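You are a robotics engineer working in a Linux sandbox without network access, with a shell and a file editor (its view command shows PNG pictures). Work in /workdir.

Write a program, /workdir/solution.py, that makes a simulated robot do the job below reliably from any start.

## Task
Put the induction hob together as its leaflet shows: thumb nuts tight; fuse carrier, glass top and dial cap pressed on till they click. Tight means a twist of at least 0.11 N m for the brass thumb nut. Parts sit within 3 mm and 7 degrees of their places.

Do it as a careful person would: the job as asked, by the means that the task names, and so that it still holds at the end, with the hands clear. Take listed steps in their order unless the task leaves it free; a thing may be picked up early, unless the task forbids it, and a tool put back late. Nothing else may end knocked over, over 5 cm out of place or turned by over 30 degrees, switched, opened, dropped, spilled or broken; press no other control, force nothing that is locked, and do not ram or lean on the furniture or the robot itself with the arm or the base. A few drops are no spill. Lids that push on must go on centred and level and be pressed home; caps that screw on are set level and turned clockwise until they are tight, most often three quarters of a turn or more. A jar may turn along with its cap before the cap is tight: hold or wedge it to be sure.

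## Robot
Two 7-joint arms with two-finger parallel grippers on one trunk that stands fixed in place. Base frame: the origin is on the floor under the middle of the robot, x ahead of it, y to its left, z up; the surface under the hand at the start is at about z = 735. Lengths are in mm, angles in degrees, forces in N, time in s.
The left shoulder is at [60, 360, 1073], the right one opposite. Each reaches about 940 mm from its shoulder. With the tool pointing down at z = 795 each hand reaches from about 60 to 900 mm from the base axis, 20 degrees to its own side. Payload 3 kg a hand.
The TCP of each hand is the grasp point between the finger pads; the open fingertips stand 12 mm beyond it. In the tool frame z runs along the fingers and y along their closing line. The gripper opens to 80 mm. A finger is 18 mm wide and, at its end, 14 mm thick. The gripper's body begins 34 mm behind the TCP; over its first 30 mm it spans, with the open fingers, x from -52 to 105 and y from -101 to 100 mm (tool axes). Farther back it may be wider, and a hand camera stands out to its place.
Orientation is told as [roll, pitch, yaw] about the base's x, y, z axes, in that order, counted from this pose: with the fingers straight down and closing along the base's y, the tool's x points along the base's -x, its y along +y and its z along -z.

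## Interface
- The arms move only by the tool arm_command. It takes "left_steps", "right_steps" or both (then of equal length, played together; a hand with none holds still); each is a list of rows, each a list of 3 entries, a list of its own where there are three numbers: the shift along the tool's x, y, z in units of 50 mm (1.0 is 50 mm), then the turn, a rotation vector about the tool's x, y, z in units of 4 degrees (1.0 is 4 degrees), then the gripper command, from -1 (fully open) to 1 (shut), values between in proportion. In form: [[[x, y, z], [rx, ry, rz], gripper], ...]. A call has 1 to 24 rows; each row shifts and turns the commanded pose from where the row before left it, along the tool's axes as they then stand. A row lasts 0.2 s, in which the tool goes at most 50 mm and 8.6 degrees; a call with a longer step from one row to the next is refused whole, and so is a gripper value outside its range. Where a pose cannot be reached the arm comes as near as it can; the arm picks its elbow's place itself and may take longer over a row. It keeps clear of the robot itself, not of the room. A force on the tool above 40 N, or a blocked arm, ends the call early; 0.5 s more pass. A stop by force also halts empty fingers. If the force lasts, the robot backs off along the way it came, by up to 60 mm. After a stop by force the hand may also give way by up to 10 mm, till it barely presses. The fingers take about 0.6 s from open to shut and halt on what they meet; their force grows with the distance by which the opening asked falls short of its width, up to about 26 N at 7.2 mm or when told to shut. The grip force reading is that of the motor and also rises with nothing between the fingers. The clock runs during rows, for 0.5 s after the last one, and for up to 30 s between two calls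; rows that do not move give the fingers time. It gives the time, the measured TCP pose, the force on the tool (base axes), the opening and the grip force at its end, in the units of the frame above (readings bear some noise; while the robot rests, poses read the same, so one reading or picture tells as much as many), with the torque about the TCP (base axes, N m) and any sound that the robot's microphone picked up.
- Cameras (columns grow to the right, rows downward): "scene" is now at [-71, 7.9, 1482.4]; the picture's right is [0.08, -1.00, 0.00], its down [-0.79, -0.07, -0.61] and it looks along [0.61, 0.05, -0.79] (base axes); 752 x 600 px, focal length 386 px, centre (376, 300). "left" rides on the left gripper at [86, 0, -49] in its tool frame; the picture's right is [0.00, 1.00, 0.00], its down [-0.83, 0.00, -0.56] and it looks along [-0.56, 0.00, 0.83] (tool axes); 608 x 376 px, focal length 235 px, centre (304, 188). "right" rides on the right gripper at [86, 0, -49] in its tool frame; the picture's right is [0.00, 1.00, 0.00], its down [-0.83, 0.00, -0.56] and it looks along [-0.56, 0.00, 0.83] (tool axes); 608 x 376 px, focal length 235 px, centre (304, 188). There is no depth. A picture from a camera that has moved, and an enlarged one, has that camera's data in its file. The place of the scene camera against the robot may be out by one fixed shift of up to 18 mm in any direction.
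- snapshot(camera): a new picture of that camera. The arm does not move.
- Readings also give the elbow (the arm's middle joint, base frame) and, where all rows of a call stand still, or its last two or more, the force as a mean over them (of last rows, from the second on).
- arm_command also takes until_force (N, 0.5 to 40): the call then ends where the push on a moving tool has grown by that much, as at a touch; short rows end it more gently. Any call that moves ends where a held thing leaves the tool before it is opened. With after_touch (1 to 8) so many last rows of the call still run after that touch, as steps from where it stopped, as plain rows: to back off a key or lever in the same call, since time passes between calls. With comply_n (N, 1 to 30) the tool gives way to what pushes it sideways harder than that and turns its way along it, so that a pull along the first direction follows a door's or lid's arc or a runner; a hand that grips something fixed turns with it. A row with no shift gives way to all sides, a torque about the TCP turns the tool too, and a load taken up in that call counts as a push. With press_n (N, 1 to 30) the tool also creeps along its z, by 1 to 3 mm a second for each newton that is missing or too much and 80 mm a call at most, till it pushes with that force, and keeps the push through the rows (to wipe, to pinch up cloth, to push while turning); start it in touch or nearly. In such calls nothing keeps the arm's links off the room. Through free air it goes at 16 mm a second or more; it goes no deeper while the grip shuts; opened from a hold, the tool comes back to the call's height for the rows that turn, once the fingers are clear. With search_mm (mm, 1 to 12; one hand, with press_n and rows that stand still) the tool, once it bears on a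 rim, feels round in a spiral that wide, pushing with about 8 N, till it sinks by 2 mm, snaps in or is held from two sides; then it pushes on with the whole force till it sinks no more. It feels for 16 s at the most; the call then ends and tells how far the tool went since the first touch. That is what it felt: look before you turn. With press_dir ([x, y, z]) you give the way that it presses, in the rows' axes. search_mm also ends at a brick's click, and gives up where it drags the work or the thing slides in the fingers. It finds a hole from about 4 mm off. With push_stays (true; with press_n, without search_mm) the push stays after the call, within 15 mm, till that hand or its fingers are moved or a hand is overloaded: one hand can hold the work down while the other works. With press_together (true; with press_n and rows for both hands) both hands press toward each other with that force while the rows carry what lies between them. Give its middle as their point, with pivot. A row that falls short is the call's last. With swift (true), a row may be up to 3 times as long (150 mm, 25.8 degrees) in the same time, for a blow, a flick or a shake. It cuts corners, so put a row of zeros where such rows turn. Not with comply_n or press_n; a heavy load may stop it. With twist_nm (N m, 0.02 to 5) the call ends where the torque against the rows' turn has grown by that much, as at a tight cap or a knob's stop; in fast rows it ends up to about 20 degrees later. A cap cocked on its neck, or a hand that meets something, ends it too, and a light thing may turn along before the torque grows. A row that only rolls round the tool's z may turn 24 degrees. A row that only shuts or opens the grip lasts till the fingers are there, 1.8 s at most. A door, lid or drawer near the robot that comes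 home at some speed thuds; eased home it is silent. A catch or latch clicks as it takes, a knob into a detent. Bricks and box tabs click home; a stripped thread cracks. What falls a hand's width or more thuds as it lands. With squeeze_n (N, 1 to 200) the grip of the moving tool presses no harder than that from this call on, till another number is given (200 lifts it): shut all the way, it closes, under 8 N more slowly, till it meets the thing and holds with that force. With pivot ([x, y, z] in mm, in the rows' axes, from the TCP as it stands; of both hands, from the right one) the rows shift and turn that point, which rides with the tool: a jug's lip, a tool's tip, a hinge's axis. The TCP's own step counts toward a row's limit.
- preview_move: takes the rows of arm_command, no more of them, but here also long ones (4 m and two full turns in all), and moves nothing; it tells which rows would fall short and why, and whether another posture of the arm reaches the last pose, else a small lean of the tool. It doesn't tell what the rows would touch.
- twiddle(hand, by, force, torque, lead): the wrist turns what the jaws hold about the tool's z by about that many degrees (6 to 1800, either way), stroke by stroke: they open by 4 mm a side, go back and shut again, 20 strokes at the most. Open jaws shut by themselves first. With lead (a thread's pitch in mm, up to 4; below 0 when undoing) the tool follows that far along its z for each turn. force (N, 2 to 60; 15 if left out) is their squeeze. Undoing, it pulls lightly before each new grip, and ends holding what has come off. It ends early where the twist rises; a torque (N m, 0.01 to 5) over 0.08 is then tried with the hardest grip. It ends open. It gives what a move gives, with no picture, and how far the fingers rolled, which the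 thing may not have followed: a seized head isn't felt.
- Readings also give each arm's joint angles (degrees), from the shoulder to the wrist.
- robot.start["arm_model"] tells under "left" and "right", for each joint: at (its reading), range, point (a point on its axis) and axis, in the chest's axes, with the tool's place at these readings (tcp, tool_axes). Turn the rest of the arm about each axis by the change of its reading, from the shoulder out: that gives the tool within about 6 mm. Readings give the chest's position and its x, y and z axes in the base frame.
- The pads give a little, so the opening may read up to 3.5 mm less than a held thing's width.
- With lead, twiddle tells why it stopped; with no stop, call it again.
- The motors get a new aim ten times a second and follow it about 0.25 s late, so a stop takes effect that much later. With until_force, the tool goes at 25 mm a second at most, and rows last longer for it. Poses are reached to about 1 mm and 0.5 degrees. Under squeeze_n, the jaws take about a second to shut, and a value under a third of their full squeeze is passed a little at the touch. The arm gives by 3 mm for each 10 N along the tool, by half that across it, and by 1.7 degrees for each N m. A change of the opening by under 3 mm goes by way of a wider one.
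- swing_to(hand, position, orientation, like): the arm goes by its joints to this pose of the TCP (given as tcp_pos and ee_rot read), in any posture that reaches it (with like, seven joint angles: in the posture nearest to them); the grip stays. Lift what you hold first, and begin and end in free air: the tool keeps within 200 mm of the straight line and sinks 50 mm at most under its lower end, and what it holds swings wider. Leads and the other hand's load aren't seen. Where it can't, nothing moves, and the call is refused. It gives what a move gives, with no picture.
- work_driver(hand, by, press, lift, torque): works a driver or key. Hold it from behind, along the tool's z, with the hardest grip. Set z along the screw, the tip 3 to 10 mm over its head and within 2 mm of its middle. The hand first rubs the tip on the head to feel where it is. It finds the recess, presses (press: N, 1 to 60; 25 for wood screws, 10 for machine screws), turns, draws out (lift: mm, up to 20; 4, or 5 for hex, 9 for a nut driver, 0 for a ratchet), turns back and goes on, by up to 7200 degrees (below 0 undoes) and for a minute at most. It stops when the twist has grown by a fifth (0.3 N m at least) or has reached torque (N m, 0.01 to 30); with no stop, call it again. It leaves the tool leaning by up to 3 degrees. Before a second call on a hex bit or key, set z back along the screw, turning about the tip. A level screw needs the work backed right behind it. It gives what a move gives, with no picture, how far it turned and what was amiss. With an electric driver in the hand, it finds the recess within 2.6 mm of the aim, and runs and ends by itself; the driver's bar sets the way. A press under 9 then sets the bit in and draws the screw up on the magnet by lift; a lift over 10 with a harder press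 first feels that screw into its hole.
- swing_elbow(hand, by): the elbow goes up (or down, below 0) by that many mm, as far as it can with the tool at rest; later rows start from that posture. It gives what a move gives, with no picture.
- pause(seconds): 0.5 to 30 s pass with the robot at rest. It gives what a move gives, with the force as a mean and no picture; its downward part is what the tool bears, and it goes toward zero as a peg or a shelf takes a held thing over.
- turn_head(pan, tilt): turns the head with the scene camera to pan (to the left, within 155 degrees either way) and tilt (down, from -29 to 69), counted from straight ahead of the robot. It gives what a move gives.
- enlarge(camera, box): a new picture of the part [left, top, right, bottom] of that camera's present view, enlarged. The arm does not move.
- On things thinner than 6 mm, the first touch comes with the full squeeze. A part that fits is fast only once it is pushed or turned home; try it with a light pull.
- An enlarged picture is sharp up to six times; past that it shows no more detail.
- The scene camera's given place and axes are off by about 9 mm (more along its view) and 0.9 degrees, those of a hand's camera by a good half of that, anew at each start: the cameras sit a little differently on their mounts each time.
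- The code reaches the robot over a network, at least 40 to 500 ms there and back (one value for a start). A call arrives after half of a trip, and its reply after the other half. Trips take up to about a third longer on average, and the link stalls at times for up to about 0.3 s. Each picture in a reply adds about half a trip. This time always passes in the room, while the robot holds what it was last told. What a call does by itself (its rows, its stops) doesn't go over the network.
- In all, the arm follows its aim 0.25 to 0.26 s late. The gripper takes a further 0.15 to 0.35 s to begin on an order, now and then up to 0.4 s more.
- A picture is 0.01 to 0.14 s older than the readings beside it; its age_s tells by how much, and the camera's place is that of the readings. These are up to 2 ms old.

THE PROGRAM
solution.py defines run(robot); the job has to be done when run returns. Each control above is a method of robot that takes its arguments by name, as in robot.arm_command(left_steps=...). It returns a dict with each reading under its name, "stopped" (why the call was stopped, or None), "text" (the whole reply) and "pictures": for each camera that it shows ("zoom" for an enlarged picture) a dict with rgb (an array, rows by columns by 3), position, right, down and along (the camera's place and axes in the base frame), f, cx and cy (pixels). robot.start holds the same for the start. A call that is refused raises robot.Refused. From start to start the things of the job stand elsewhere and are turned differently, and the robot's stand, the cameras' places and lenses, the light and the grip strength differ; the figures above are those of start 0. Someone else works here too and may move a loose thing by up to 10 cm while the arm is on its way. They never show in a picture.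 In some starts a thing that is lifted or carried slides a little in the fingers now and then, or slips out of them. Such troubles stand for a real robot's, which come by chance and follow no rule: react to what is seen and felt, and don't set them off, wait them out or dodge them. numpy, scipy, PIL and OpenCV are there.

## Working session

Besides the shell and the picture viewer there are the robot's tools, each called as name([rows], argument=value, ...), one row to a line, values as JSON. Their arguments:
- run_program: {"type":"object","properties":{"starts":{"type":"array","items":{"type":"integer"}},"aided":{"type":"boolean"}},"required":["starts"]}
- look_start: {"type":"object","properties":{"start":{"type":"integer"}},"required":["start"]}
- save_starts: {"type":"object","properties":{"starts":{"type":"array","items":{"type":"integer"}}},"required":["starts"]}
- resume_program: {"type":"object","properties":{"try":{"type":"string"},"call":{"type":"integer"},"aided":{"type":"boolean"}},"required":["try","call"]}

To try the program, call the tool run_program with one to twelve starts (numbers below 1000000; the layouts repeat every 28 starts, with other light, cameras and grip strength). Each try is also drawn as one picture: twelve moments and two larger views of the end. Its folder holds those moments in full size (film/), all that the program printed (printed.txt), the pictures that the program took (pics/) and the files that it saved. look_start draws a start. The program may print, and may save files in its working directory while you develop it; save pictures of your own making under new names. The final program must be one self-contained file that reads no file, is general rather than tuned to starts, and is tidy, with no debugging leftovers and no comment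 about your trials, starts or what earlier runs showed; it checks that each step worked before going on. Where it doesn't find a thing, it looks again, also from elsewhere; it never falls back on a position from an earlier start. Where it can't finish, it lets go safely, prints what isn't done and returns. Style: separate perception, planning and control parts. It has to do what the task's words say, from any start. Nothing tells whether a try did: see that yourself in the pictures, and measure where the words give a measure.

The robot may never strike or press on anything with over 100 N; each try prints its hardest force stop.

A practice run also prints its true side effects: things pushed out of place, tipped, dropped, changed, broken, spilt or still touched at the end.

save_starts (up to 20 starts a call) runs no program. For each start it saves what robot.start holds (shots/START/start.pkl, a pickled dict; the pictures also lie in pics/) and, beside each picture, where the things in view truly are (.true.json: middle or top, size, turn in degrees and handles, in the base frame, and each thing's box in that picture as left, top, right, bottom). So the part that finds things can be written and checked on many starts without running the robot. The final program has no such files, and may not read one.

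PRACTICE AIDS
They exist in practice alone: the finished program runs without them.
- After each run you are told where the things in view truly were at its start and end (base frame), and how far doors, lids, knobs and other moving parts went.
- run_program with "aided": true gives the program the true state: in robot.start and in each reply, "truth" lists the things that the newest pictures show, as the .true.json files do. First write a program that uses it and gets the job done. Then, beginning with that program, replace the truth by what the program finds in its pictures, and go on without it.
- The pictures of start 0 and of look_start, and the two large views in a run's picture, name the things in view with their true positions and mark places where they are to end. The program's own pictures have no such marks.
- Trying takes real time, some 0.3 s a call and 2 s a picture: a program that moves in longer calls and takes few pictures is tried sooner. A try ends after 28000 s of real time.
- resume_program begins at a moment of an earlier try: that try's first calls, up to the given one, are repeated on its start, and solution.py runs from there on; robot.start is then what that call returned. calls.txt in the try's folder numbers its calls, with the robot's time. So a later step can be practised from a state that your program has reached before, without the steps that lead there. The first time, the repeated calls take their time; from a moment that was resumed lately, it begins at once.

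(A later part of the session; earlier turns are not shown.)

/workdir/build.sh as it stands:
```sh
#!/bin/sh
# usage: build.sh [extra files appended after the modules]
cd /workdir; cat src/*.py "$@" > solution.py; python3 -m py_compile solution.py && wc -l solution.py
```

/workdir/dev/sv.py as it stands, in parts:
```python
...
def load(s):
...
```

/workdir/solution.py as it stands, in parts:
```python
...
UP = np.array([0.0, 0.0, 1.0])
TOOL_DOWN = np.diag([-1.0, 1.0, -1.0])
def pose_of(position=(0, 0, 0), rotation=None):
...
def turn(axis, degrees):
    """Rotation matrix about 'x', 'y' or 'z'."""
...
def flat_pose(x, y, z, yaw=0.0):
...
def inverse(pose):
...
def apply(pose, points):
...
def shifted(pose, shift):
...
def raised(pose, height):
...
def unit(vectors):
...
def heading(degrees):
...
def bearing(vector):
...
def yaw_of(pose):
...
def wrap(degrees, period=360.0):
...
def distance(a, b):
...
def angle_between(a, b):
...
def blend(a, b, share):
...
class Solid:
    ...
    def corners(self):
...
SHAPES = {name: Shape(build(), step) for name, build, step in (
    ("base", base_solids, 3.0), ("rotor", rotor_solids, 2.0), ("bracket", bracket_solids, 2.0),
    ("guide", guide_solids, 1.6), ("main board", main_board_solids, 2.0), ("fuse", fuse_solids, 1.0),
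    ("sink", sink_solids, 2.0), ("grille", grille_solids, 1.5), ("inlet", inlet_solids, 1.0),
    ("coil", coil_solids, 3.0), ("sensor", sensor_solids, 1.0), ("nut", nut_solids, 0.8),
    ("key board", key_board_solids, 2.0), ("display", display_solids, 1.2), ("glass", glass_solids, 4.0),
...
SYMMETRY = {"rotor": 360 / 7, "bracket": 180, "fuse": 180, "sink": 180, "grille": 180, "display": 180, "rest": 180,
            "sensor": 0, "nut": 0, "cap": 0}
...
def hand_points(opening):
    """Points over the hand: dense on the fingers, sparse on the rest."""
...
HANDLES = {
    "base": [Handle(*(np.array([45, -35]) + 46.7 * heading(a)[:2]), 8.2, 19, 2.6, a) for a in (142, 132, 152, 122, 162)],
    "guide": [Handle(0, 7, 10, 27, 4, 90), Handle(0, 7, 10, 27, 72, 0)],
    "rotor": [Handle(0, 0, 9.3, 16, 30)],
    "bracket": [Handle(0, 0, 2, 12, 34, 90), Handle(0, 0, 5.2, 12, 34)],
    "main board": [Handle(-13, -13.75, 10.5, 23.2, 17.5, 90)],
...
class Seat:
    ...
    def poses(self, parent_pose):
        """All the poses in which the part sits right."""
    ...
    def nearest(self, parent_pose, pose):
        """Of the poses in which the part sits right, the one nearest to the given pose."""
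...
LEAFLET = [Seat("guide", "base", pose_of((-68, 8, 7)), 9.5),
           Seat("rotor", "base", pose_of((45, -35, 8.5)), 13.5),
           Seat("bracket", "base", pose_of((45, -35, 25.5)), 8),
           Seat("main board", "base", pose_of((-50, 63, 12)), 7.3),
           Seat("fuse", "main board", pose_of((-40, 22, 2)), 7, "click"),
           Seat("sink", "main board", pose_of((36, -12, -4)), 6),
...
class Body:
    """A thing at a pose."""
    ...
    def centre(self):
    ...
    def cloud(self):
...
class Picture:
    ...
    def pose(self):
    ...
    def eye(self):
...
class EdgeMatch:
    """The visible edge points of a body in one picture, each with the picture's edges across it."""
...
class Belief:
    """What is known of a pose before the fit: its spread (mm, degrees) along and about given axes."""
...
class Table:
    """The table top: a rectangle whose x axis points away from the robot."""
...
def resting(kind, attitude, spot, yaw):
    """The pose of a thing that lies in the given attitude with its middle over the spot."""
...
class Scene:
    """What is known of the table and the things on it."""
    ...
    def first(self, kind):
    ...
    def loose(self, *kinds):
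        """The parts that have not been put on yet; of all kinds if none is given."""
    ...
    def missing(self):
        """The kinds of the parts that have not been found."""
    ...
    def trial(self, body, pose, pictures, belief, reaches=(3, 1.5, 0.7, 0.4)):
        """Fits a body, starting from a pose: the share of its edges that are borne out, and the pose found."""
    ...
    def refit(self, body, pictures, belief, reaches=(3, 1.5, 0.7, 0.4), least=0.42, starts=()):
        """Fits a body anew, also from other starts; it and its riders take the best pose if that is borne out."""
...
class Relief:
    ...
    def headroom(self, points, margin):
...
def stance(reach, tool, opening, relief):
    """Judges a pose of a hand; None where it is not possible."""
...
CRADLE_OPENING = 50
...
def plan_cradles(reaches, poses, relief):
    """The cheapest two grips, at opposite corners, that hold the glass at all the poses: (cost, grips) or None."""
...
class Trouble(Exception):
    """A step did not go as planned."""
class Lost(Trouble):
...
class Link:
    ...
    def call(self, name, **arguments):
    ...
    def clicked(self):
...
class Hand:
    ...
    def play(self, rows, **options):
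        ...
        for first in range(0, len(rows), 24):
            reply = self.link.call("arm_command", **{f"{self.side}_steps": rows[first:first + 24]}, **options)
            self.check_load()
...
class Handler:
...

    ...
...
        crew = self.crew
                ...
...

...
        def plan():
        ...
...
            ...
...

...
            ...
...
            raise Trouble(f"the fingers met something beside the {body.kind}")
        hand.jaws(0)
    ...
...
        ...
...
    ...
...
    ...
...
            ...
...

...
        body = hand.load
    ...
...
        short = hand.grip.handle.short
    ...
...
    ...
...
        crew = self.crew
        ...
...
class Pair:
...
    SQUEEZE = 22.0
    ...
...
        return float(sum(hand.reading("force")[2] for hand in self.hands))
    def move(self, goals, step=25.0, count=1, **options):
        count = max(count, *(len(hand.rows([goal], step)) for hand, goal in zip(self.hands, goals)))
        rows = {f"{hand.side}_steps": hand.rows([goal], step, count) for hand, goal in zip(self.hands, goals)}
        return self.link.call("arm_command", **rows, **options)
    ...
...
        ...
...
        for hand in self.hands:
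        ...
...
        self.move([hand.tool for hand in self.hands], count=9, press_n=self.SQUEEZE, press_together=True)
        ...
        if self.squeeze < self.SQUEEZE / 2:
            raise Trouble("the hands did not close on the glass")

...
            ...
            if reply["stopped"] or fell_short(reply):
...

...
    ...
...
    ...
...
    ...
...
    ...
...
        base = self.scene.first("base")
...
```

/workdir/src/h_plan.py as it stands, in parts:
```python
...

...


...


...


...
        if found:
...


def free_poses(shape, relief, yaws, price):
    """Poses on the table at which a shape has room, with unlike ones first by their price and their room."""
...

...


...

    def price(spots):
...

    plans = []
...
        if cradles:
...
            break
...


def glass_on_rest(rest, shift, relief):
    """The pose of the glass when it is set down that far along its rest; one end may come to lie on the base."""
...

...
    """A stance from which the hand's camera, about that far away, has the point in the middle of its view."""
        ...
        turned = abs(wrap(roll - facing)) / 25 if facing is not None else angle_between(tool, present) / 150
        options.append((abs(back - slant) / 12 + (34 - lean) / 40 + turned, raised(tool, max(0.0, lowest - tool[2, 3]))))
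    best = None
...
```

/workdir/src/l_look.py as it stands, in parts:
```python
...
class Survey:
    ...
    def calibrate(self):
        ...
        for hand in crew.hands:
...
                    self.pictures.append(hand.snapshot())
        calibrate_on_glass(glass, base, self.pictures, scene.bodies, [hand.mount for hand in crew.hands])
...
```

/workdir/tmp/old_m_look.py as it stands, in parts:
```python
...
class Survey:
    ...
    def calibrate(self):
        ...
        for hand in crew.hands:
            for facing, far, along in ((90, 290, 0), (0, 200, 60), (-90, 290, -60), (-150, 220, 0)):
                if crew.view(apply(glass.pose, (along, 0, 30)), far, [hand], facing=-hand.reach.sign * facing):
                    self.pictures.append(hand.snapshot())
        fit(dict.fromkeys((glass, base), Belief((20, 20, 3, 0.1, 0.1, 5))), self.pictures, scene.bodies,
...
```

```bash
cd /workdir && ls src && python3 - <<'E'
p='/workdir/src/h_plan.py'; s=open(p).read()
s=s.replace('def plan_view(reach, point, far, relief, present, facing=None, lowest=0.0):','def plan_view(reach, point, far, relief, present, facing=None, slant=0.0, lowest=0.0):')
s=s.replace('options.append((back / 12 +','options.append((abs(back - slant) / 12 +')
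s=s.replace('''def glass_on_rest(''','''def hub_holds(reaches):
    """Holds on the base by its coil's hub, closing along the line on which its weight is off centre."""
    seat = next(seat for seat in LEAFLET if seat.kind == "coil")
    return [(reach, Grip(seat.pose @ grip.tool, grip.handle, grip.lean, 0, grip.cost))
            for reach, grip in holds_of(reaches, "coil", 19) if abs(grip.tool[0, 1]) > 0.8]


def plan_stand(reaches, holds, base, glass, relief):
    """A carry of the base to a free place on the table where the glass and the cap can be put on."""
    holds = [hold for hold in holds if base is None or taking(*hold, base, relief)]
    seats = {seat.kind: seat for seat in LEAFLET}
    caps = holds_of(reaches, "cap", 0)[:2]

    def price(spots):
        spans = spans_of(reaches, spots)
        return (np.maximum(spans - 600, 0).sum(0) / 60 + np.maximum(420 - spans, 0).sum(0) / 40
                + np.linalg.norm((spots - glass[:3, 3])[:, :2], axis=1) / 300)

    plans = []
    yaws = yaw_of(glass) + np.array([0, -15, 15, -30, 30, -45, 45, -65, 65, -90, 90])
    for count, goal in enumerate(itertools.islice(free_poses(SHAPES["glass"], relief, yaws, price), 150)):
        on_top = goal @ seats["glass"].pose
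        carry = plan_carry(holds, base, [goal], relief)
        cap = carry and plan_carry(caps, None, seats["cap"].poses(goal @ seats["key board"].pose), relief)
        cradles = cap and plan_cradles(reaches, [glass, on_top], relief)
        if cradles:
            plans.append((carry.cost + cradles[0] + count / 40 + abs(wrap(yaw_of(goal) - yaw_of(glass))) / 60, carry))
        if len(plans) > 5:
            break
    return min(plans, key=lambda plan: plan[0], default=(0, None))[1]


def glass_on_rest(''')
open(p,'w').write(s)
p='/workdir/src/l_look.py'; s=open(p).read()
s=s.replace('''            for facing, far, along in ((90, 290, 0), (0, 200, 60), (-90, 290, -60), (-150, 220, 0)):
                if crew.view(apply(glass.pose, (along, 0, 30)), far, [hand], facing=-hand.reach.sign * facing):
''','''            for facing, far, along, slant in ((90, 290, 0, 14), (0, 200, 60, 0), (0, 270, 0, 42), (-90, 290, -60, 28), (-150, 220, 0, 0)):
                if crew.view(apply(glass.pose, (along, 0, 30)), far, [hand], facing=-hand.reach.sign * facing, slant=slant):
''')
open(p,'w').write(s)
E
cat > src/m_handle.py <<'E'


# ======================================================================================
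# Control: taking, carrying and seating a part
# ======================================================================================

class Handler:
    """Moves things with one hand. Each method begins from whatever state an earlier try has left."""

    def __init__(self, crew, finder):
        self.crew, self.scene, self.finder = crew, crew.scene, finder

    def holder(self, body):
        return next((hand for hand in self.crew.hands if hand.load is body), None)

    def fetch(self, body, holds, goals):
        """Gets a thing into a hand that can set it down at one of the goals, if need be by way of a free place."""
        crew = self.crew
        for _ in range(5):
            hand, relief = self.holder(body), crew.relief(body)
            if hand:
                own = [hold for hold in holds if hold[0] is hand.reach and hold[1] is hand.grip]
                carry = plan_carry(own, None, goals, relief)
                if carry:
                    return hand, carry.goal
                self.put_aside(body, [(hand.reach, hand.grip)], onward(holds, goals, relief))
            elif plan_carry(holds, body.pose, goals, relief):
                self.take(body, lambda: plan_carry(holds, body.pose, goals, crew.relief(body)))
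            else:
                self.put_aside(body, holds_of(crew.reaches, body.kind), onward(holds, goals, relief))
        raise Trouble(f"no grip on the {body.kind} leads to its place")

    def put_aside(self, body, holds, later_holds, later=None):
        """Sets a thing down at a free place from where one of the later holds can take it."""
        def plan():
            relief = self.crew.relief(body)
            return plan_staging(body.kind, holds, None if self.holder(body) else body.pose, relief, later or relief, later_holds)

        carry = plan() if self.holder(body) else self.take(body, plan)
        if carry is None:
            raise Trouble(f"there is no free place for the {body.kind}")
        self.set_down(self.holder(body), carry.goal)

    def take(self, body, plan):
        """Looks at a thing from just above, grips it and lifts it a little; plan gives the carry for its pose."""
        crew, carry = self.crew, plan()
        for _ in range(3):
            if carry is None:
                break
            hand, planned = crew.use(carry.reach), body.pose
            hand.asked = taking(carry.reach, carry.grip, planned, crew.relief(body))[1]
            hand.travel(raised(planned @ carry.grip.entry, 70), crew.relief())
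            self.finder.confirm(body, hand.pictures(body.cloud))
            if SYMMETRY.get(body.kind) == 0:
                self.scene.move(body, pose_of(body.pose[:3, 3], planned[:3, :3]))
            taken = taking(carry.reach, carry.grip, body.pose, crew.relief(body))
            if taken and distance(planned, body.pose) < 15 and angle_between(planned, body.pose) < 12:
                self.grasp(hand, body, carry.grip, taken[1])
                return carry
            carry = plan()
        raise Trouble(f"the {body.kind} can't be gripped")

    def grasp(self, hand, body, grip, opening):
        goal = body.pose @ grip.entry
        clear = max(8.0, body.cloud[:, 2].max() - apply(goal, (0, 0, 12))[2] + 3)
        hand.asked = opening
        hand.move(raised(goal, clear + 6))
        hand.move(raised(goal, clear))
        if hand.feel(goal, 3, 6) and distance(hand.tool, goal) > 2.5:
            hand.reach.barred.append(goal)
            raise Trouble(f"the fingers met something beside the {body.kind}")
        hand.jaws(0)
        if not hand.spans(grip.handle.width):
            hand.jaws(opening)
            raise Lost(body)
        hand.load, hand.grip, hand.hold = body, grip, inverse(grip.tool)
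        self.scene.parents.pop(body, None)
        hand.move(raised(hand.tool, 14), step=4)
        self.see_load(hand)

    def see_load(self, hand, pictures=None):
        """Finds how the load sits in the fingers, where it may have slid."""
        body, scene = hand.load, self.scene
        pictures = pictures or hand.pictures(apply(hand.tool @ hand.hold, body.shape.hull), 3)
        tool = pictures[0].screens[0].pose
        scene.move(body, tool @ hand.hold)
        firm, slid = (Belief(spread, tool[:3, :3]) for spread in ((0.6, 0.5, 0.6, 0.4, 1.0, 1.0), (3, 0.5, 3, 2, 6, 2)))
        best = scene.trial(body, body.pose, pictures, firm, (2, 1, 0.5, 0.3))
        for count, slide in enumerate(slides()):
            if best[0] > (0.68 if count else 0.88):
                break
            other = scene.trial(body, tool @ slide @ hand.hold, pictures, slid, (4, 2, 1, 0.5, 0.3))
            best = other if other[0] > best[0] + 0.04 else best
        if best[0] < 0.42:
            raise Trouble(f"the {body.kind} sits wrongly in the fingers")
        scene.move(body, best[1])
        hand.hold = inverse(tool) @ body.pose

    def bring(self, hand, pose):
        body = hand.load
        hand.travel(pose @ inverse(hand.hold), self.crew.relief(), apply(hand.hold, body.shape.cloud[::5]), body.kind == "base")

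    def let_go(self, hand, height=60):
        body, grip = hand.load, hand.grip
        self.scene.move(body, hand.tool @ hand.hold)
        hand.load = None
        hand.jaws(grip.opening(2.5, False))
        hand.rise(22, 6)
        hand.rise(height - 22)

    def set_down(self, hand, goal):
        """Carries the load to a flat place."""
        body, scene = hand.load, self.scene
        self.bring(hand, raised(goal, 20))
        self.see_load(hand)
        tool = goal @ inverse(hand.hold)
        hand.descend(raised(tool, 4), 1.0)
        hand.feel(raised(tool, -6), 1, 5 if body.kind == "base" else 3)
        self.let_go(hand)
        scene.move(body, resting(body.kind, np.eye(3), np.array([*body.centre[:2], goal[2, 3]]), yaw_of(body.pose)))
        self.finder.confirm(body, hand.pictures(body.cloud))

    def seat(self, body, seat):
        """Carries a part over its seat, lines it up by sight and lowers it; gives the hand, which still holds it."""
        scene, parent = self.scene, self.scene.first(seat.parent)
        hand, goal = self.fetch(body, holds_of(self.crew.reaches, body.kind, seat.lean), seat.poses(parent.pose))
        self.bring(hand, raised(goal, seat.entry + 22))
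        for height in (22, 7):
            hand.descend(raised(goal, seat.entry + height) @ inverse(hand.hold), 2.0)
            goal = self.line_up(hand, seat, goal)
        for miss in misses():
            tool = shifted(goal, miss) @ inverse(hand.hold)
            hand.descend(raised(tool, seat.entry + 1.5))
            if self.lower(hand, seat, tool) < seat.entry - 2.5:
                scene.parents[body] = parent
                return hand
            hand.move(raised(hand.tool, 8), step=4)
            goal = self.line_up(hand, seat, goal)
        raise Trouble(f"the {body.kind} does not go into its seat")

    def line_up(self, hand, seat, goal):
        """Sees the load and its seat in the same pictures, and gives the pose that it is to have."""
        body = hand.load
        pictures = hand.pictures(np.vstack([apply(pose, body.shape.hull) for pose in (hand.tool @ hand.hold, goal)]), 12)
        self.see_load(hand, pictures)
        self.see_parent(seat, pictures)
        return seat.nearest(self.scene.first(seat.parent).pose, body.pose)

    def see_parent(self, seat, pictures):
        scene = self.scene
        base, parent = scene.first("base"), scene.first(seat.parent)
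        if not scene.refit(base, pictures, Belief((5, 5, 1.5, 0.2, 0.2, 3))):
            raise Lost(base)
        if parent is not base:
            scene.refit(parent, pictures, Belief((1, 1, 0.5, 0.3, 0.3, 0.7)), (1.5, 0.7, 0.4))

    @staticmethod
    def lower(hand, seat, tool):
        """Lowers the load till it meets something: how high above its seat that is."""
        short = hand.grip.handle.short
        stages = ((max(short, seat.entry - 3.5), 0.8, 4), (short + 2.5, 2, 6), (short or -3, 1, 5))
        for height, step, force in stages:
            if hand.tool[2, 3] > tool[2, 3] + height and hand.feel(raised(tool, height), step, force):
                break
        return hand.tool[2, 3] - tool[2, 3]

    def error(self, body, seat, hand):
        """How far a part is from its seat, in mm and degrees, as that hand sees it."""
        scene, parent = self.scene, self.scene.first(seat.parent)
        released = inverse(parent.pose) @ body.pose
        scene.move(body, seat.nearest(parent.pose, body.pose))
        pictures = hand.pictures(body.cloud, 12)
        self.see_parent(seat, pictures)
        starts = [parent.pose @ released, raised(body.pose, seat.entry)]
        if not scene.refit(body, pictures, Belief((0.7, 0.7, 4, 3, 3, 3)), least=0.5, starts=starts):
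            raise Lost(body)
        right = seat.nearest(parent.pose, body.pose)
        return distance(right, body.pose), angle_between(right, body.pose)

    def press(self, body, force, hand=None):
        """Presses on the middle of a thing's handle with shut fingers."""
        crew = self.crew
        found = plan_press(crew.reaches, body, crew.relief(), hand and hand.tool)
        if found is None:
            raise Trouble(f"the {body.kind} can't be pressed")
        hand, tool = crew.use(found[0]), found[1]
        hand.asked = 0.0
        hand.travel(raised(tool, 30), crew.relief())
        hand.move(raised(tool, 4))
        hand.feel(raised(tool, -14 - force / 3), 1, force)
        hand.rise(45)
        hand.jaws(60)
        return hand
E
python3 - <<'E'
p='/workdir/src/h_plan.py'; s=open(p).read()
s=s.replace('''def free_poses(''','''def onward(holds, goals, relief):
    """The best of the holds with which a thing can be set down at one of the goals."""
    return list(itertools.islice((hold for hold in holds if setting(*hold, goals, relief)), 30))


def slides():
    """Ways in which a load may have slid between the pads."""
    return [pose_of((x, 0, z), turn("y", tilt)) for x, z, tilt in
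            ((0, 0, 0), (0, 5, 0), (0, 0, 12), (0, 0, -12), (5, 2, 0), (-5, 2, 0), (0, 4, 25), (0, 4, -25))]


def misses():
    """Offsets with which to try a seat, should the part not go in where it was seen."""
    return [0 * UP] * 2 + [size * heading(angle + 45 * ring) for ring, size in enumerate((0.7, 1.3)) for angle in range(0, 360, 90)]


def plan_press(reaches, body, relief, present=None):
    """An arm and a pose at which its shut fingers touch the top of a thing; None if there is none."""
    handle = HANDLES[body.kind][0]
    point, options = apply(body.pose, (handle.x, handle.y, handle.top)), []
    for reach, roll, lean in itertools.product(reaches, range(0, 360, 30), (0, 12, 24)):
        outward = bearing(point - reach.shoulder)
        rotation = turn("z", outward) @ turn("y", -lean) @ turn("z", yaw_of(body.pose) + roll - outward) @ TOOL_DOWN
        tips = np.array(list(itertools.product((-9, 9), (-14, 14), (11.7,)))) @ rotation.T
        tool = pose_of(point - tips[tips[:, 2] < tips[:, 2].min() + 1].mean(0), rotation)
        found = stance(reach, raised(tool, 3), 0, relief)
        if found:
            away = 0 if present is None else distance(tool, present) / 200 + angle_between(tool, present) / 200
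            options.append((found.cost + lean / 10 + away, reach, tool))
    return min(options, key=lambda option: option[0])[1:] if options else None


def free_poses(''')
open(p,'w').write(s)
E
cat > src/n_pair.py <<'E'


class Pair:
    """Both hands, carrying the glass between them by two of its corners."""
    SQUEEZE = 22.0
    GIVE = 0.15  # mm for each newton

    def __init__(self, crew, finder):
        self.crew, self.scene, self.finder = crew, crew.scene, finder
        self.hands, self.link = crew.hands, crew.link
        self.glass, self.grips = crew.scene.first("glass"), None

    @property
    def squeeze(self):
        left, right = self.hands
        line = unit((right.tool[:3, 3] - left.tool[:3, 3]) * (1, 1, 0))
        return float((right.reading("force") - left.reading("force")) @ line / 2)

    @property
    def push(self):
        """The downward push of both hands together; below zero while they bear a weight."""
        return float(sum(hand.reading("force")[2] for hand in self.hands))

    def move(self, goals, step=25.0, count=1, **options):
        count = max(count, *(len(hand.rows([goal], step)) for hand, goal in zip(self.hands, goals)))
        rows = {f"{hand.side}_steps": hand.rows([goal], step, count) for hand, goal in zip(self.hands, goals)}
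        return self.link.call("arm_command", **rows, **options)

    @staticmethod
    def spread(tools, by):
        line = unit((tools[1][:3, 3] - tools[0][:3, 3]) * (1, 1, 0))
        return shifted(tools[0], -by * line), shifted(tools[1], by * line)

    def pictures(self):
        return [hand.snapshot() for hand in self.hands]

    def take(self, goals):
        """Straddles two corners of the glass, so that it can be carried to the goals, and presses them together."""
        crew, glass = self.crew, self.glass
        plan = plan_cradles(crew.reaches, [glass.pose, *goals], crew.relief(glass))
        if plan is None:
            raise Trouble("the hands can't hold the glass on its way")
        for hand in self.hands:
            crew.park(hand)
        for hand, tool in zip(self.hands, self.spread([glass.pose @ grip for grip in plan[1]], 6)):
            hand.asked = CRADLE_OPENING
            hand.travel(raised(tool, 70), crew.relief())
        self.finder.confirm(glass, self.pictures())
        wide = self.spread([glass.pose @ grip for grip in plan[1]], 6)
        self.move([raised(tool, 32) for tool in wide])
        if self.move(wide, step=4, until_force=8)["stopped"]:
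            raise Trouble("the fingers met something beside the glass")
        self.move([hand.tool for hand in self.hands], count=9, press_n=self.SQUEEZE, press_together=True)
        self.grips = [inverse(glass.pose) @ hand.tool for hand in self.hands]
        if self.squeeze < self.SQUEEZE / 2:
            raise Trouble("the hands did not close on the glass")

    def carry(self, pose, step=20.0):
        """Carries the glass in a straight line, leg by leg; the gap between the hands is trimmed to keep the squeeze."""
        start = self.glass.pose
        legs = int(max(distance(start, pose) / 40, angle_between(start, pose) / 8)) + 1
        for leg in range(1, legs + 1):
            self.glass.pose = blend(start, pose, leg / legs)
            goals = [self.glass.pose @ grip for grip in self.grips]
            gap = distance(*(hand.tool for hand in self.hands)) + 2 * self.GIVE * (self.squeeze - self.SQUEEZE)
            reply = self.move(self.spread(goals, (gap - distance(*goals)) / 2), step)
            if self.squeeze < 5:
                raise Lost(self.glass)
            if reply["stopped"] or fell_short(reply):
                raise Trouble("the hands were stopped with the glass")

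    def see_glass(self, pictures):
        """Finds how the glass sits between the hands."""
        if self.scene.refit(self.glass, pictures, Belief((3, 3, 2, 1.5, 1.5, 1)), (4, 2, 1, 0.5)):
            self.grips = [inverse(self.glass.pose) @ hand.tool for hand in self.hands]

    def bring(self, goal):
        """Lifts the glass over what is in its way and holds it above the goal."""
        glass, relief = self.glass, self.crew.relief(self.glass)
        under = np.vstack([glass.shape.skin * (1, 1, 0)] + [apply(grip, hand_points(CRADLE_OPENING)[::3]) for grip in self.grips])
        way = [blend(glass.pose, goal, share) for share in np.linspace(0, 1, 12)]
        height = max(pose[2, 3] - relief.headroom(apply(pose, under), 6) for pose in way) + 12
        height = max(height, glass.pose[2, 3] + 12, goal[2, 3] + 12)
        self.carry(raised(glass.pose, 10), 4)
        self.see_glass(self.pictures())
        self.carry(raised(glass.pose, height - glass.pose[2, 3]), 10)
        self.carry(raised(goal, height - goal[2, 3]))

    def lower(self, goal, begin, force):
        """Lowers the glass from that height over the goal till the hands push with that force, or it clicks."""
        for height in np.arange(begin, -8, -1.5):
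            self.carry(raised(goal, height), 3)
            if self.push > force or self.link.clicked():
                return

    def release(self):
        if self.grips:
            self.grips = None
            self.move(self.spread([hand.tool for hand in self.hands], 10), step=4)
        self.move([raised(hand.tool, 70) for hand in self.hands])

    def lay(self, goal):
        """Lays the glass down on its rest."""
        self.take([goal])
        self.bring(goal)
        self.see_glass(self.pictures())
        self.lower(goal, 3, -2)
        self.release()
        self.glass.pose = goal
        self.finder.confirm(self.glass, self.pictures())

    def put_on(self, seat):
        """Puts the glass on the base and presses it home."""
        base = self.scene.first("base")
        self.take([base.pose @ seat.pose])
        self.bring(base.pose @ seat.pose)
        for height in (seat.entry + 8, seat.entry + 2):
            self.carry(raised(base.pose @ seat.pose, height), 8)
            pictures = self.pictures()
            self.see_glass(pictures)
            if not self.scene.refit(base, pictures, Belief((3, 3, 0.5, 0.1, 0.1, 1.5))):
                raise Lost(base)
        self.link.sounds.clear()
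        self.lower(base.pose @ seat.pose, seat.entry, 22)
        self.release()
E
cat > src/z_job.py <<'E'


# ======================================================================================
# The job, in the leaflet's order
# ======================================================================================

class Job:
    """The base is filled while it stands on the glass, where both hands reach it; then it goes back on the table."""

    def __init__(self, crew):
        self.crew, self.scene = crew, crew.scene
        self.finder = Finder(crew)
        self.handler, self.pair = Handler(crew, self.finder), Pair(crew, self.finder)
        self.base, self.glass = self.scene.first("base"), self.scene.first("glass")
        self.parts = {}  # for each seat that has been begun: its part

    def persist(self, step, *arguments, tries=5):
        """Does a step, and after trouble does it again."""
        lost = None
        for left in reversed(range(tries)):
            try:
                if lost:
                    self.finder.find_again(lost.body, lost.near)
                lost = None
                return step(*arguments)
            except Trouble as trouble:
                if not left:
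                    raise
                lost = trouble if isinstance(trouble, Lost) else lost
                self.back_off()

    def back_off(self):
        if self.pair.grips:
            self.pair.release()
        for hand in self.crew.hands:
            if hand.tool[2, 3] < self.scene.table.z + 180:
                hand.rise(50, 10)

    def raise_base(self):
        goals = [self.glass.pose @ flat_pose(0, 0, SHAPES["glass"].high[2])]
        self.handler.set_down(*self.handler.fetch(self.base, holds_of(self.crew.reaches, "base"), goals))

    def part_for(self, seat):
        if seat not in self.parts:
            free = [body for body in self.scene.loose(seat.kind) if body not in self.parts.values()]
            if not free:
                self.finder.search(self.finder.overview())
                raise Trouble(f"the {seat.kind} has not been found")
            self.parts[seat] = free[0]
        return self.parts[seat]

    def mount(self, seat):
        """Puts one part on, fastens it and checks it."""
        handler, link, body = self.handler, self.crew.link, self.part_for(seat)
        link.sounds.clear()
        hand = handler.seat(body, seat)
        if seat.fastening == "thread":
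            self.tighten(hand)
        if seat.fastening == "click" and not link.clicked():
            hand.feel(raised(hand.tool, -14), 1, 14)
        handler.let_go(hand, 45)
        off, turned = handler.error(body, seat, hand)
        if (seat.fastening == "click" and not link.clicked()) or off > 1.6 or turned > 3.5:
            hand = handler.press(body, 25 if seat.fastening == "click" else 6, hand)
            off, turned = handler.error(body, seat, hand)
        if off > 2.2 or turned > 5:
            raise Trouble(f"the {seat.kind} does not sit right")

    def tighten(self, hand):
        for _ in range(3):
            reply = self.crew.link.call("twiddle", hand=hand.side, by=1080, force=15, torque=0.15, lead=1.5)
            if reply["stopped"]:
                break

    def lower_base(self):
        crew, base, holds = self.crew, self.base, hub_holds(self.crew.reaches)
        carry = self.handler.take(base, lambda: plan_stand(crew.reaches, holds, base.pose, self.glass.pose, crew.relief(base)))
        self.handler.set_down(self.handler.holder(base), carry.goal)

    def close(self, seat):
        self.pair.put_on(seat)
        self.scene.parents[self.glass] = self.base

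    def run(self):
        self.persist(self.raise_base)
        for seat in LEAFLET:
            if seat.kind == "glass":
                self.persist(self.lower_base)
            self.persist(self.close if seat.kind == "glass" else self.mount, seat)
E
cat > dev/harness.py <<'E'

import json, time, traceback
NAMES={'hob base':'base','hob fan rotor':'rotor','hob fan bracket':'bracket','air guide':'guide','hob main board':'main board','hob heat sink':'sink','mains inlet':'inlet','vent grille':'grille','hob coil':'coil','green key board':'key board','display module':'display','red fuse carrier':'fuse','brass thumb nut':'nut','hob glass top':'glass','hob dial cap':'cap','heat sensor':'sensor','hob parts rack':'rack','glass rest':'rest'}
def lines(o): return [l[:230] for l in o['text'].split('\n') if not l.startswith(('left_','right_','clock','chest','head','left joints','right joints','stopped','picture')) and l.strip()]
def show(pose): return ' '.join(f'{v:.1f}' for v in np.r_[pose[:3,3],Rotation.from_matrix(pose[:3,:3]).as_euler('xyz',degrees=True)])
class DEV: seen={}; rec=None; n=0; truth=[]; clock=0; log=None; t0=time.process_time(); trials=[]; crew=None; job=None
def log(*a):
    DEV.log=DEV.log or open('log.txt','w'); print(f'[{DEV.n} {DEV.clock:.0f}s]',*a,file=DEV.log,flush=True)
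def record(name,k,o):
    DEV.rec=DEV.rec or open('replies.jsonl','w')
    r={a:b for a,b in o.items() if a not in('pictures','truth')}; r['pictures']={c:{a:b for a,b in p.items() if a!='rgb'} for c,p in o.get('pictures',{}).items()}; r['n']=DEV.n
    print(json.dumps([name,k,r],default=lambda v:np.asarray(v).tolist()),file=DEV.rec,flush=True)
_recognise=recognise
def recognise(wanted,*a,**k):
    r=_recognise(wanted,*a,**k); log('  recognise',wanted[0] if len(wanted)==1 else '',len(a[0]),'views:',', '.join(f'{b.kind} {m:.2f} @{b.centre[0]:.0f},{b.centre[1]:.0f}' for b,m in r.items())); return r
_call=Link.call
def _logged(self,name,**k):
    DEV.n+=1
    try: o=_call(self,name,**k)
    except Trouble as t: log('  refused',t); raise
    DEV.clock=o.get('clock',DEV.clock)
    if o.get('truth'):
        DEV.truth=o['truth']
        for t in o['truth']: DEV.seen[(t['name'],tuple(t['centre']))]=t
    record(name,k,o)
    if name not in('snapshot','enlarge'):
        opts={a:b for a,b in k.items() if 'steps' not in a and a not in('like','orientation','position','hand')}; L=[l for l in lines(o) if 'ran' not in l[:5]]
        sides=[s for s in('left','right') if s+'_steps' in k or k.get('hand')==s]; st=o['stopped'] or ''
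        if 'changed by as much' in st: st='TOUCH'
        if opts or L or st or name!='arm_command' or len(sides)>1: log('  .',name[:5],*opts.items(),*[f"{s[0]} z {o[s+'_tcp_pos'][2]} F {o[s+'_force']} w {o[s+'_gripper_width']}" for s in sides],st[:230],*L)
    return o
Link.call=_logged
def overlay(pic,body,others):
    im=((pic.rgb[...,::-1]/255.)**.7*255).astype('uint8'); m=EdgeMatch(body,pic,others,1.0)
    if len(m.pixels):
        for q,o in zip(m.pixels,m.misses(.7)[1]>.14): cv2.circle(im,(int(q[0]*16),int(q[1]*16)),10,(255,255,0) if o else (255,0,255),-1,cv2.LINE_AA,4)
    return im
_trial=Scene.trial
def _logtrial(self,body,pose,pictures,*a,**k):
    r=_trial(self,body,pose,pictures,*a,**k); DEV.trials.append((r,pictures)); return r
Scene.trial=_logtrial
def _fitlog(tag,scene,body,pose,extra):
    if not DEV.trials: return
    pictures=DEV.trials[0][1]; ims=[overlay(p,Body(body.kind,pose),[b for b in scene.bodies if b is not body]) for p in pictures[-2:]]
    cv2.imwrite(f'f{DEV.n:04d}_{body.kind[:5].replace(" ","")}.jpg',np.hstack([cv2.resize(i,(608,376)) for i in ims]),[1,80])
    log('  '+tag,body.kind,'/'.join(f'{r[0]:.2f}' for r,_ in DEV.trials),extra); DEV.trials=[]
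_refit=Scene.refit
def _logrefit(self,body,pictures,*a,**k):
    before=body.pose; DEV.trials=[]; ok=_refit(self,body,pictures,*a,**k); pose=body.pose if ok else max(DEV.trials,key=lambda t:t[0][0])[0][1]
    _fitlog('fit' if ok else 'FIT-FAIL',self,body,pose,'d '+show(inverse(before)@pose)); return ok
Scene.refit=_logrefit
_see=Handler.see_load
def _logsee(self,hand,*a):
    before=hand.hold; DEV.trials=[]; body=hand.load
    try: _see(self,hand,*a)
    finally: _fitlog('held',self.scene,body,body.pose,'d '+show(inverse(before)@hand.hold)+f' w {hand.opening}')
Handler.see_load=_logsee
def traced(cls,name,before=None,after=None):
    f=getattr(cls,name); static=isinstance(cls.__dict__[name],staticmethod)
    def g(*a,**k):
        if before: log(name,before(*a))
        r=f(*a,**k)
        if after: log(name,'->',after(r,*a))
        return r
    setattr(cls,name,staticmethod(g) if static else g)
traced(Handler,'grasp',lambda s,h,b,g,o:f'{b.kind} {h.side} lean {g.lean} skew {g.skew} handle {g.handle.width} open {o:.0f} {truth_vs(b)}')
traced(Handler,'set_down',lambda s,h,g:f'{h.load.kind} {show(g)}')
traced(Handler,'lower',None,lambda r,*a:f'{r:.1f} of {a[1].entry}')
traced(Handler,'error',None,lambda r,s,b,seat,h:f'{b.kind} {r[0]:.1f} mm {r[1]:.1f} deg {truth_vs(b)}')
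traced(Handler,'press',lambda s,b,f,*a:f'{b.kind} {f}')
traced(Finder,'find_again',lambda s,b,n:f'{b.kind} {n.round()}',lambda r,s,b,n:f'{show(b.pose)} {truth_vs(b)}')
_init=Trouble.__init__
def _loginit(self,*a):
    _init(self,*a); log('TROUBLE',*a,'@',' '.join(f'{f.name}:{f.lineno}' for f in traceback.extract_stack()[-7:-1] if f.name not in('g','__init__')))
Trouble.__init__=_loginit
def truth_vs(body):
    T=[t for t in DEV.truth if NAMES.get(t['name'])==body.kind]
    if not T: return ''
    t=min(T,key=lambda t:np.linalg.norm(np.subtract(t['centre'],body.centre))); return f"vs truth {np.round(body.centre-t['centre'],1)} yaw {wrap(yaw_of(body.pose)-t['yaw'],SYMMETRY.get(body.kind,360) or 1):.1f} tilt {t['tilt']}"
def save_state(crew,name,job=None):
    sc=crew.scene; json.dump(dict(n=DEV.n,table=[sc.table.pose.tolist(),sc.table.half.tolist()],bodies=[(b.kind,b.pose.tolist(),sc.bodies.index(sc.parents[b]) if b in sc.parents else None) for b in sc.bodies],truth=list(DEV.seen.values()),
      parts=[(LEAFLET.index(s),sc.bodies.index(b)) for s,b in job.parts.items()] if job else [],start={k:crew.link.robot.start[k] for k in('arm_model','chest position')},
      hands=[(h.mount.offset.tolist(),h.bias.tolist(),h.asked,h.mount.table) for h in crew.hands]),open(f's_{name}.json','w'),default=lambda v:np.asarray(v).tolist()); log('STATE',name)
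def load_state(robot,path):
    d=json.load(open(path)); crew=Crew.__new__(Crew); robot.start.update(d['start']) if 'arm_model' not in robot.start else None
    crew.link=Link(robot); crew.hands=[Hand(crew.link,s) for s in('left','right')]; crew.reaches=[h.reach for h in crew.hands]; crew._relief=None,None
    crew.scene=sc=Scene(Table(*map(np.array,d['table']))); sc.bodies=[Body(k,np.array(p)) for k,p,_ in d['bodies']]
    sc.parents={b:sc.bodies[r[2]] for b,r in zip(sc.bodies,d['bodies']) if r[2] is not None}; crew.surveyed=True; DEV.n=d['n']
    for h,(m,b,a,t) in zip(crew.hands,d['hands']): h.mount.offset,h.bias,h.asked,h.mount.table=np.array(m),np.array(b),a,None if t is None else np.array(t,np.float32)
    job=Job(crew); job.parts={LEAFLET[s]:sc.bodies[b] for s,b in d['parts']}; return crew,job
E
cat > dev/t6.py <<'E'
def run(robot):
    crew=Crew(robot); record('start',{},robot.start)
    try:
        Survey(crew).run(); sc=crew.scene; save_state(crew,'survey')
        log('missing',sc.missing(),'table',sc.table.z,sc.first('base').pose[2,3],[show(h.mount.offset) for h in crew.hands],'cpu',time.process_time()-DEV.t0)
        job=Job(crew); job.persist(job.raise_base); save_state(crew,'base',job)
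        for k,seat in enumerate(LEAFLET):
            if seat.kind=='glass': job.persist(job.lower_base); save_state(crew,'stand',job)
            elif not [b for b in sc.loose(seat.kind) if b not in job.parts.values()]: log('SKIP',seat.kind); continue
            job.persist(job.close if seat.kind=='glass' else job.mount,seat,tries=3); save_state(crew,f'{k:02d}{seat.kind[:4]}',job)
    except Exception: log(traceback.format_exc()[-900:])
    log('cpu',time.process_time()-DEV.t0)
E
./build.sh dev/harness.py dev/t6.py; python3 -m pyflakes solution.py 2>/dev/null | head
```

```text
a_geometry.py
b_shapes.py
c_models.py
c_parts.py
d_vision.py
e_find.py
e_scene.py
f_reach.py
g_relief.py
h_plan.py
k_hand.py
l_look.py
2560 solution.py
```

run_program(starts=[0,5,7], aided=true)

```text
start 0: the program ran to its end; ended at 474 s after 329 calls; force stops 0; side effects: none; picture: runs/020_start0/film.png
truly, at the start (base frame, mm): hob base middle [689.0, 343.0, 761.0], turned -135.0 degrees; hob fan rotor middle [759.0, -249.0, 743.0], turned 5.0 degrees; hob fan bracket middle [587.0, 443.0, 741.0], turned -133.0 degrees; air guide middle [765.0, 15.0, 748.0], turned -132.0 degrees; hob main board middle [635.0, -121.0, 746.0], turned -132.0 degrees; hob heat sink middle [634.0, 1.0, 753.0], turned -136.0 degrees; mains inlet middle [238.0, 104.0, 745.0], turned 27.0 degrees; vent grille middle [800.0, -57.0, 747.0], turned -177.0 degrees; hob coil middle [845.0, 197.0, 744.0], turned -134.0 degrees; green key board middle [670.0, -190.0, 752.0], turned -45.0 degrees; display module middle [724.0, 55.0, 744.0], turned 133.0 degrees; red fuse carrier middle [837.0, -155.0, 744.0], turned 79.0 degrees; brass thumb nut middle [430.0, 322.0, 741.0],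 turned -18.0 degrees; brass thumb nut middle [455.0, 365.0, 741.0], turned 101.0 degrees; hob glass top middle [458.0, 93.0, 778.0], turned -138.0 degrees; hob dial cap middle [322.0, 223.0, 743.0], turned -46.0 degrees
truly, at the end (base frame, mm): hob base middle [459.0, 93.0, 820.0], turned -139.0 degrees; hob fan rotor middle [402.0, 89.0, 810.0], turned -168.0 degrees; hob fan bracket middle [402.0, 90.0, 825.0], turned 41.0 degrees; air guide middle [515.0, 132.0, 814.0], turned -138.0 degrees; hob main board middle [538.0, 78.0, 817.0], turned -138.0 degrees; hob heat sink middle [634.0, 1.0, 753.0], turned -136.0 degrees; mains inlet middle [238.0, 104.0, 745.0], turned 27.0 degrees; vent grille middle [800.0, -57.0, 747.0], turned -177.0 degrees; hob coil middle [845.0, 197.0, 744.0], turned -134.0 degrees; green key board middle [670.0, -190.0, 752.0], turned -45.0 degrees; display module middle [724.0, 55.0, 744.0], turned 133.0 degrees; red fuse carrier middle [560.0, 92.0, 822.0], turned -138.0 degrees; brass thumb nut middle [430.0, 322.0, 741.0], turned -18.0 degrees; brass thumb nut middle [455.0, 365.0, 741.0], turned 101.0 degrees; hob glass top middle [458.0, 93.0, 778.0], turned -138.0 degrees; hob dial cap middle [322.0, 223.0, 743.0], turned -46.0 degrees

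start 5: the program ran to its end; ended at 731 s after 454 calls; force stops 0; side effects: none; picture: runs/020_start5/film.png
truly, at the start (base frame, mm): hob base middle [742.0, 314.0, 761.0], turned -135.0 degrees; hob fan rotor middle [773.0, 33.0, 743.0], turned -122.0 degrees; hob fan bracket middle [651.0, 429.0, 741.0], turned -136.0 degrees; air guide middle [917.0, -190.0, 748.0], turned -55.0 degrees; hob main board middle [651.0, -155.0, 746.0], turned -133.0 degrees; hob heat sink middle [744.0, -339.0, 749.0], turned 1.0 degrees; mains inlet middle [331.0, 116.0, 745.0], turned -30.0 degrees; vent grille middle [861.0, -114.0, 747.0], turned 58.0 degrees; hob coil middle [888.0, 155.0, 744.0], turned -135.0 degrees; heat sensor middle [594.0, -99.0, 744.0], turned -135.0 degrees; green key board middle [746.0, -199.0, 752.0], turned -44.0 degrees; display module middle [747.0, -84.0, 744.0], turned 84.0 degrees; red fuse carrier middle [798.0, -246.0, 744.0], turned -14.0 degrees; brass thumb nut middle [489.0, 252.0, 741.0], turned -159.0 degrees; brass thumb nut middle [378.0, -29.0, 741.0], turned 77.0 degrees; hob glass top middle [511.0, 58.0, 778.0], turned -135.0 degrees
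truly, at the end (base frame, mm): hob base middle [511.0, 61.0, 820.0], turned -134.0 degrees; hob fan rotor middle [454.0, 53.0, 810.0], turned -49.0 degrees; hob fan bracket middle [454.0, 52.0, 825.0], turned 46.0 degrees; air guide middle [564.0, 104.0, 814.0], turned -134.0 degrees; hob main board middle [591.0, 53.0, 817.0], turned -134.0 degrees; hob heat sink middle [744.0, -339.0, 749.0], turned 1.0 degrees; mains inlet middle [331.0, 116.0, 745.0], turned -30.0 degrees; vent grille middle [861.0, -114.0, 747.0], turned 58.0 degrees; hob coil middle [888.0, 155.0, 744.0], turned -135.0 degrees; heat sensor middle [594.0, -99.0, 744.0], turned -135.0 degrees; green key board middle [746.0, -199.0, 752.0], turned -44.0 degrees; display module middle [747.0, -84.0, 744.0], turned 84.0 degrees; red fuse carrier middle [661.0, 90.0, 815.0], turned -112.0 degrees; brass thumb nut middle [489.0, 252.0, 741.0], turned -159.0 degrees; brass thumb nut middle [378.0, -29.0, 741.0], turned 77.0 degrees; hob glass top middle [511.0, 58.0, 778.0], turned -135.0 degrees

start 7: the program ran to its end; ended at 672 s after 381 calls; force stops 0; side effects: none; picture: runs/020_start7/film.png
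truly, at the start (base frame, mm): hob base middle [684.0, 351.0, 761.0], turned -130.0 degrees; hob fan rotor middle [733.0, 89.0, 743.0], turned -144.0 degrees; hob fan bracket middle [599.0, 511.0, 741.0], turned -138.0 degrees; air guide middle [756.0, 4.0, 748.0], turned -134.0 degrees; hob main board middle [619.0, -124.0, 746.0], turned -135.0 degrees; hob heat sink middle [844.0, -155.0, 749.0], turned -103.0 degrees; mains inlet middle [362.0, 227.0, 745.0], turned -49.0 degrees; vent grille middle [781.0, -79.0, 747.0], turned -43.0 degrees; hob coil middle [859.0, 202.0, 744.0], turned -134.0 degrees; heat sensor middle [684.0, -283.0, 743.0], turned 34.0 degrees; green key board middle [737.0, -239.0, 752.0], turned -149.0 degrees; display module middle [523.0, -182.0, 744.0], turned 152.0 degrees; red fuse carrier middle [479.0, -119.0, 744.0], turned 94.0 degrees; brass thumb nut middle [439.0, 317.0, 741.0], turned 63.0 degrees; brass thumb nut middle [482.0, 267.0, 741.0], turned 39.0 degrees; brass thumb nut middle [260.0, 162.0, 741.0], turned 10.0 degrees
truly, at the end (base frame, mm): hob base middle [457.0, 105.0, 820.0], turned -152.0 degrees; hob fan rotor middle [401.0, 115.0, 810.0], turned 172.0 degrees; hob fan bracket middle [402.0, 115.0, 825.0], turned -152.0 degrees; air guide middle [522.0, 131.0, 814.0], turned -152.0 degrees; hob main board middle [532.0, 74.0, 817.0], turned -151.0 degrees; hob heat sink middle [844.0, -155.0, 749.0], turned -103.0 degrees; mains inlet middle [362.0, 227.0, 745.0], turned -49.0 degrees; vent grille middle [781.0, -79.0, 747.0], turned -43.0 degrees; hob coil middle [859.0, 202.0, 744.0], turned -134.0 degrees; heat sensor middle [684.0, -283.0, 743.0], turned 34.0 degrees; green key board middle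 [737.0, -239.0, 752.0], turned -149.0 degrees; display module middle [523.0, -182.0, 744.0], turned 152.0 degrees; red fuse carrier middle [713.0, 278.0, 741.0], turned -101.0 degrees; brass thumb nut middle [439.0, 317.0, 741.0], turned 63.0 degrees; brass thumb nut middle [482.0, 267.0, 741.0], turned 39.0 degrees; brass thumb nut middle [260.0, 162.0, 741.0], turned 10.0 degrees
```

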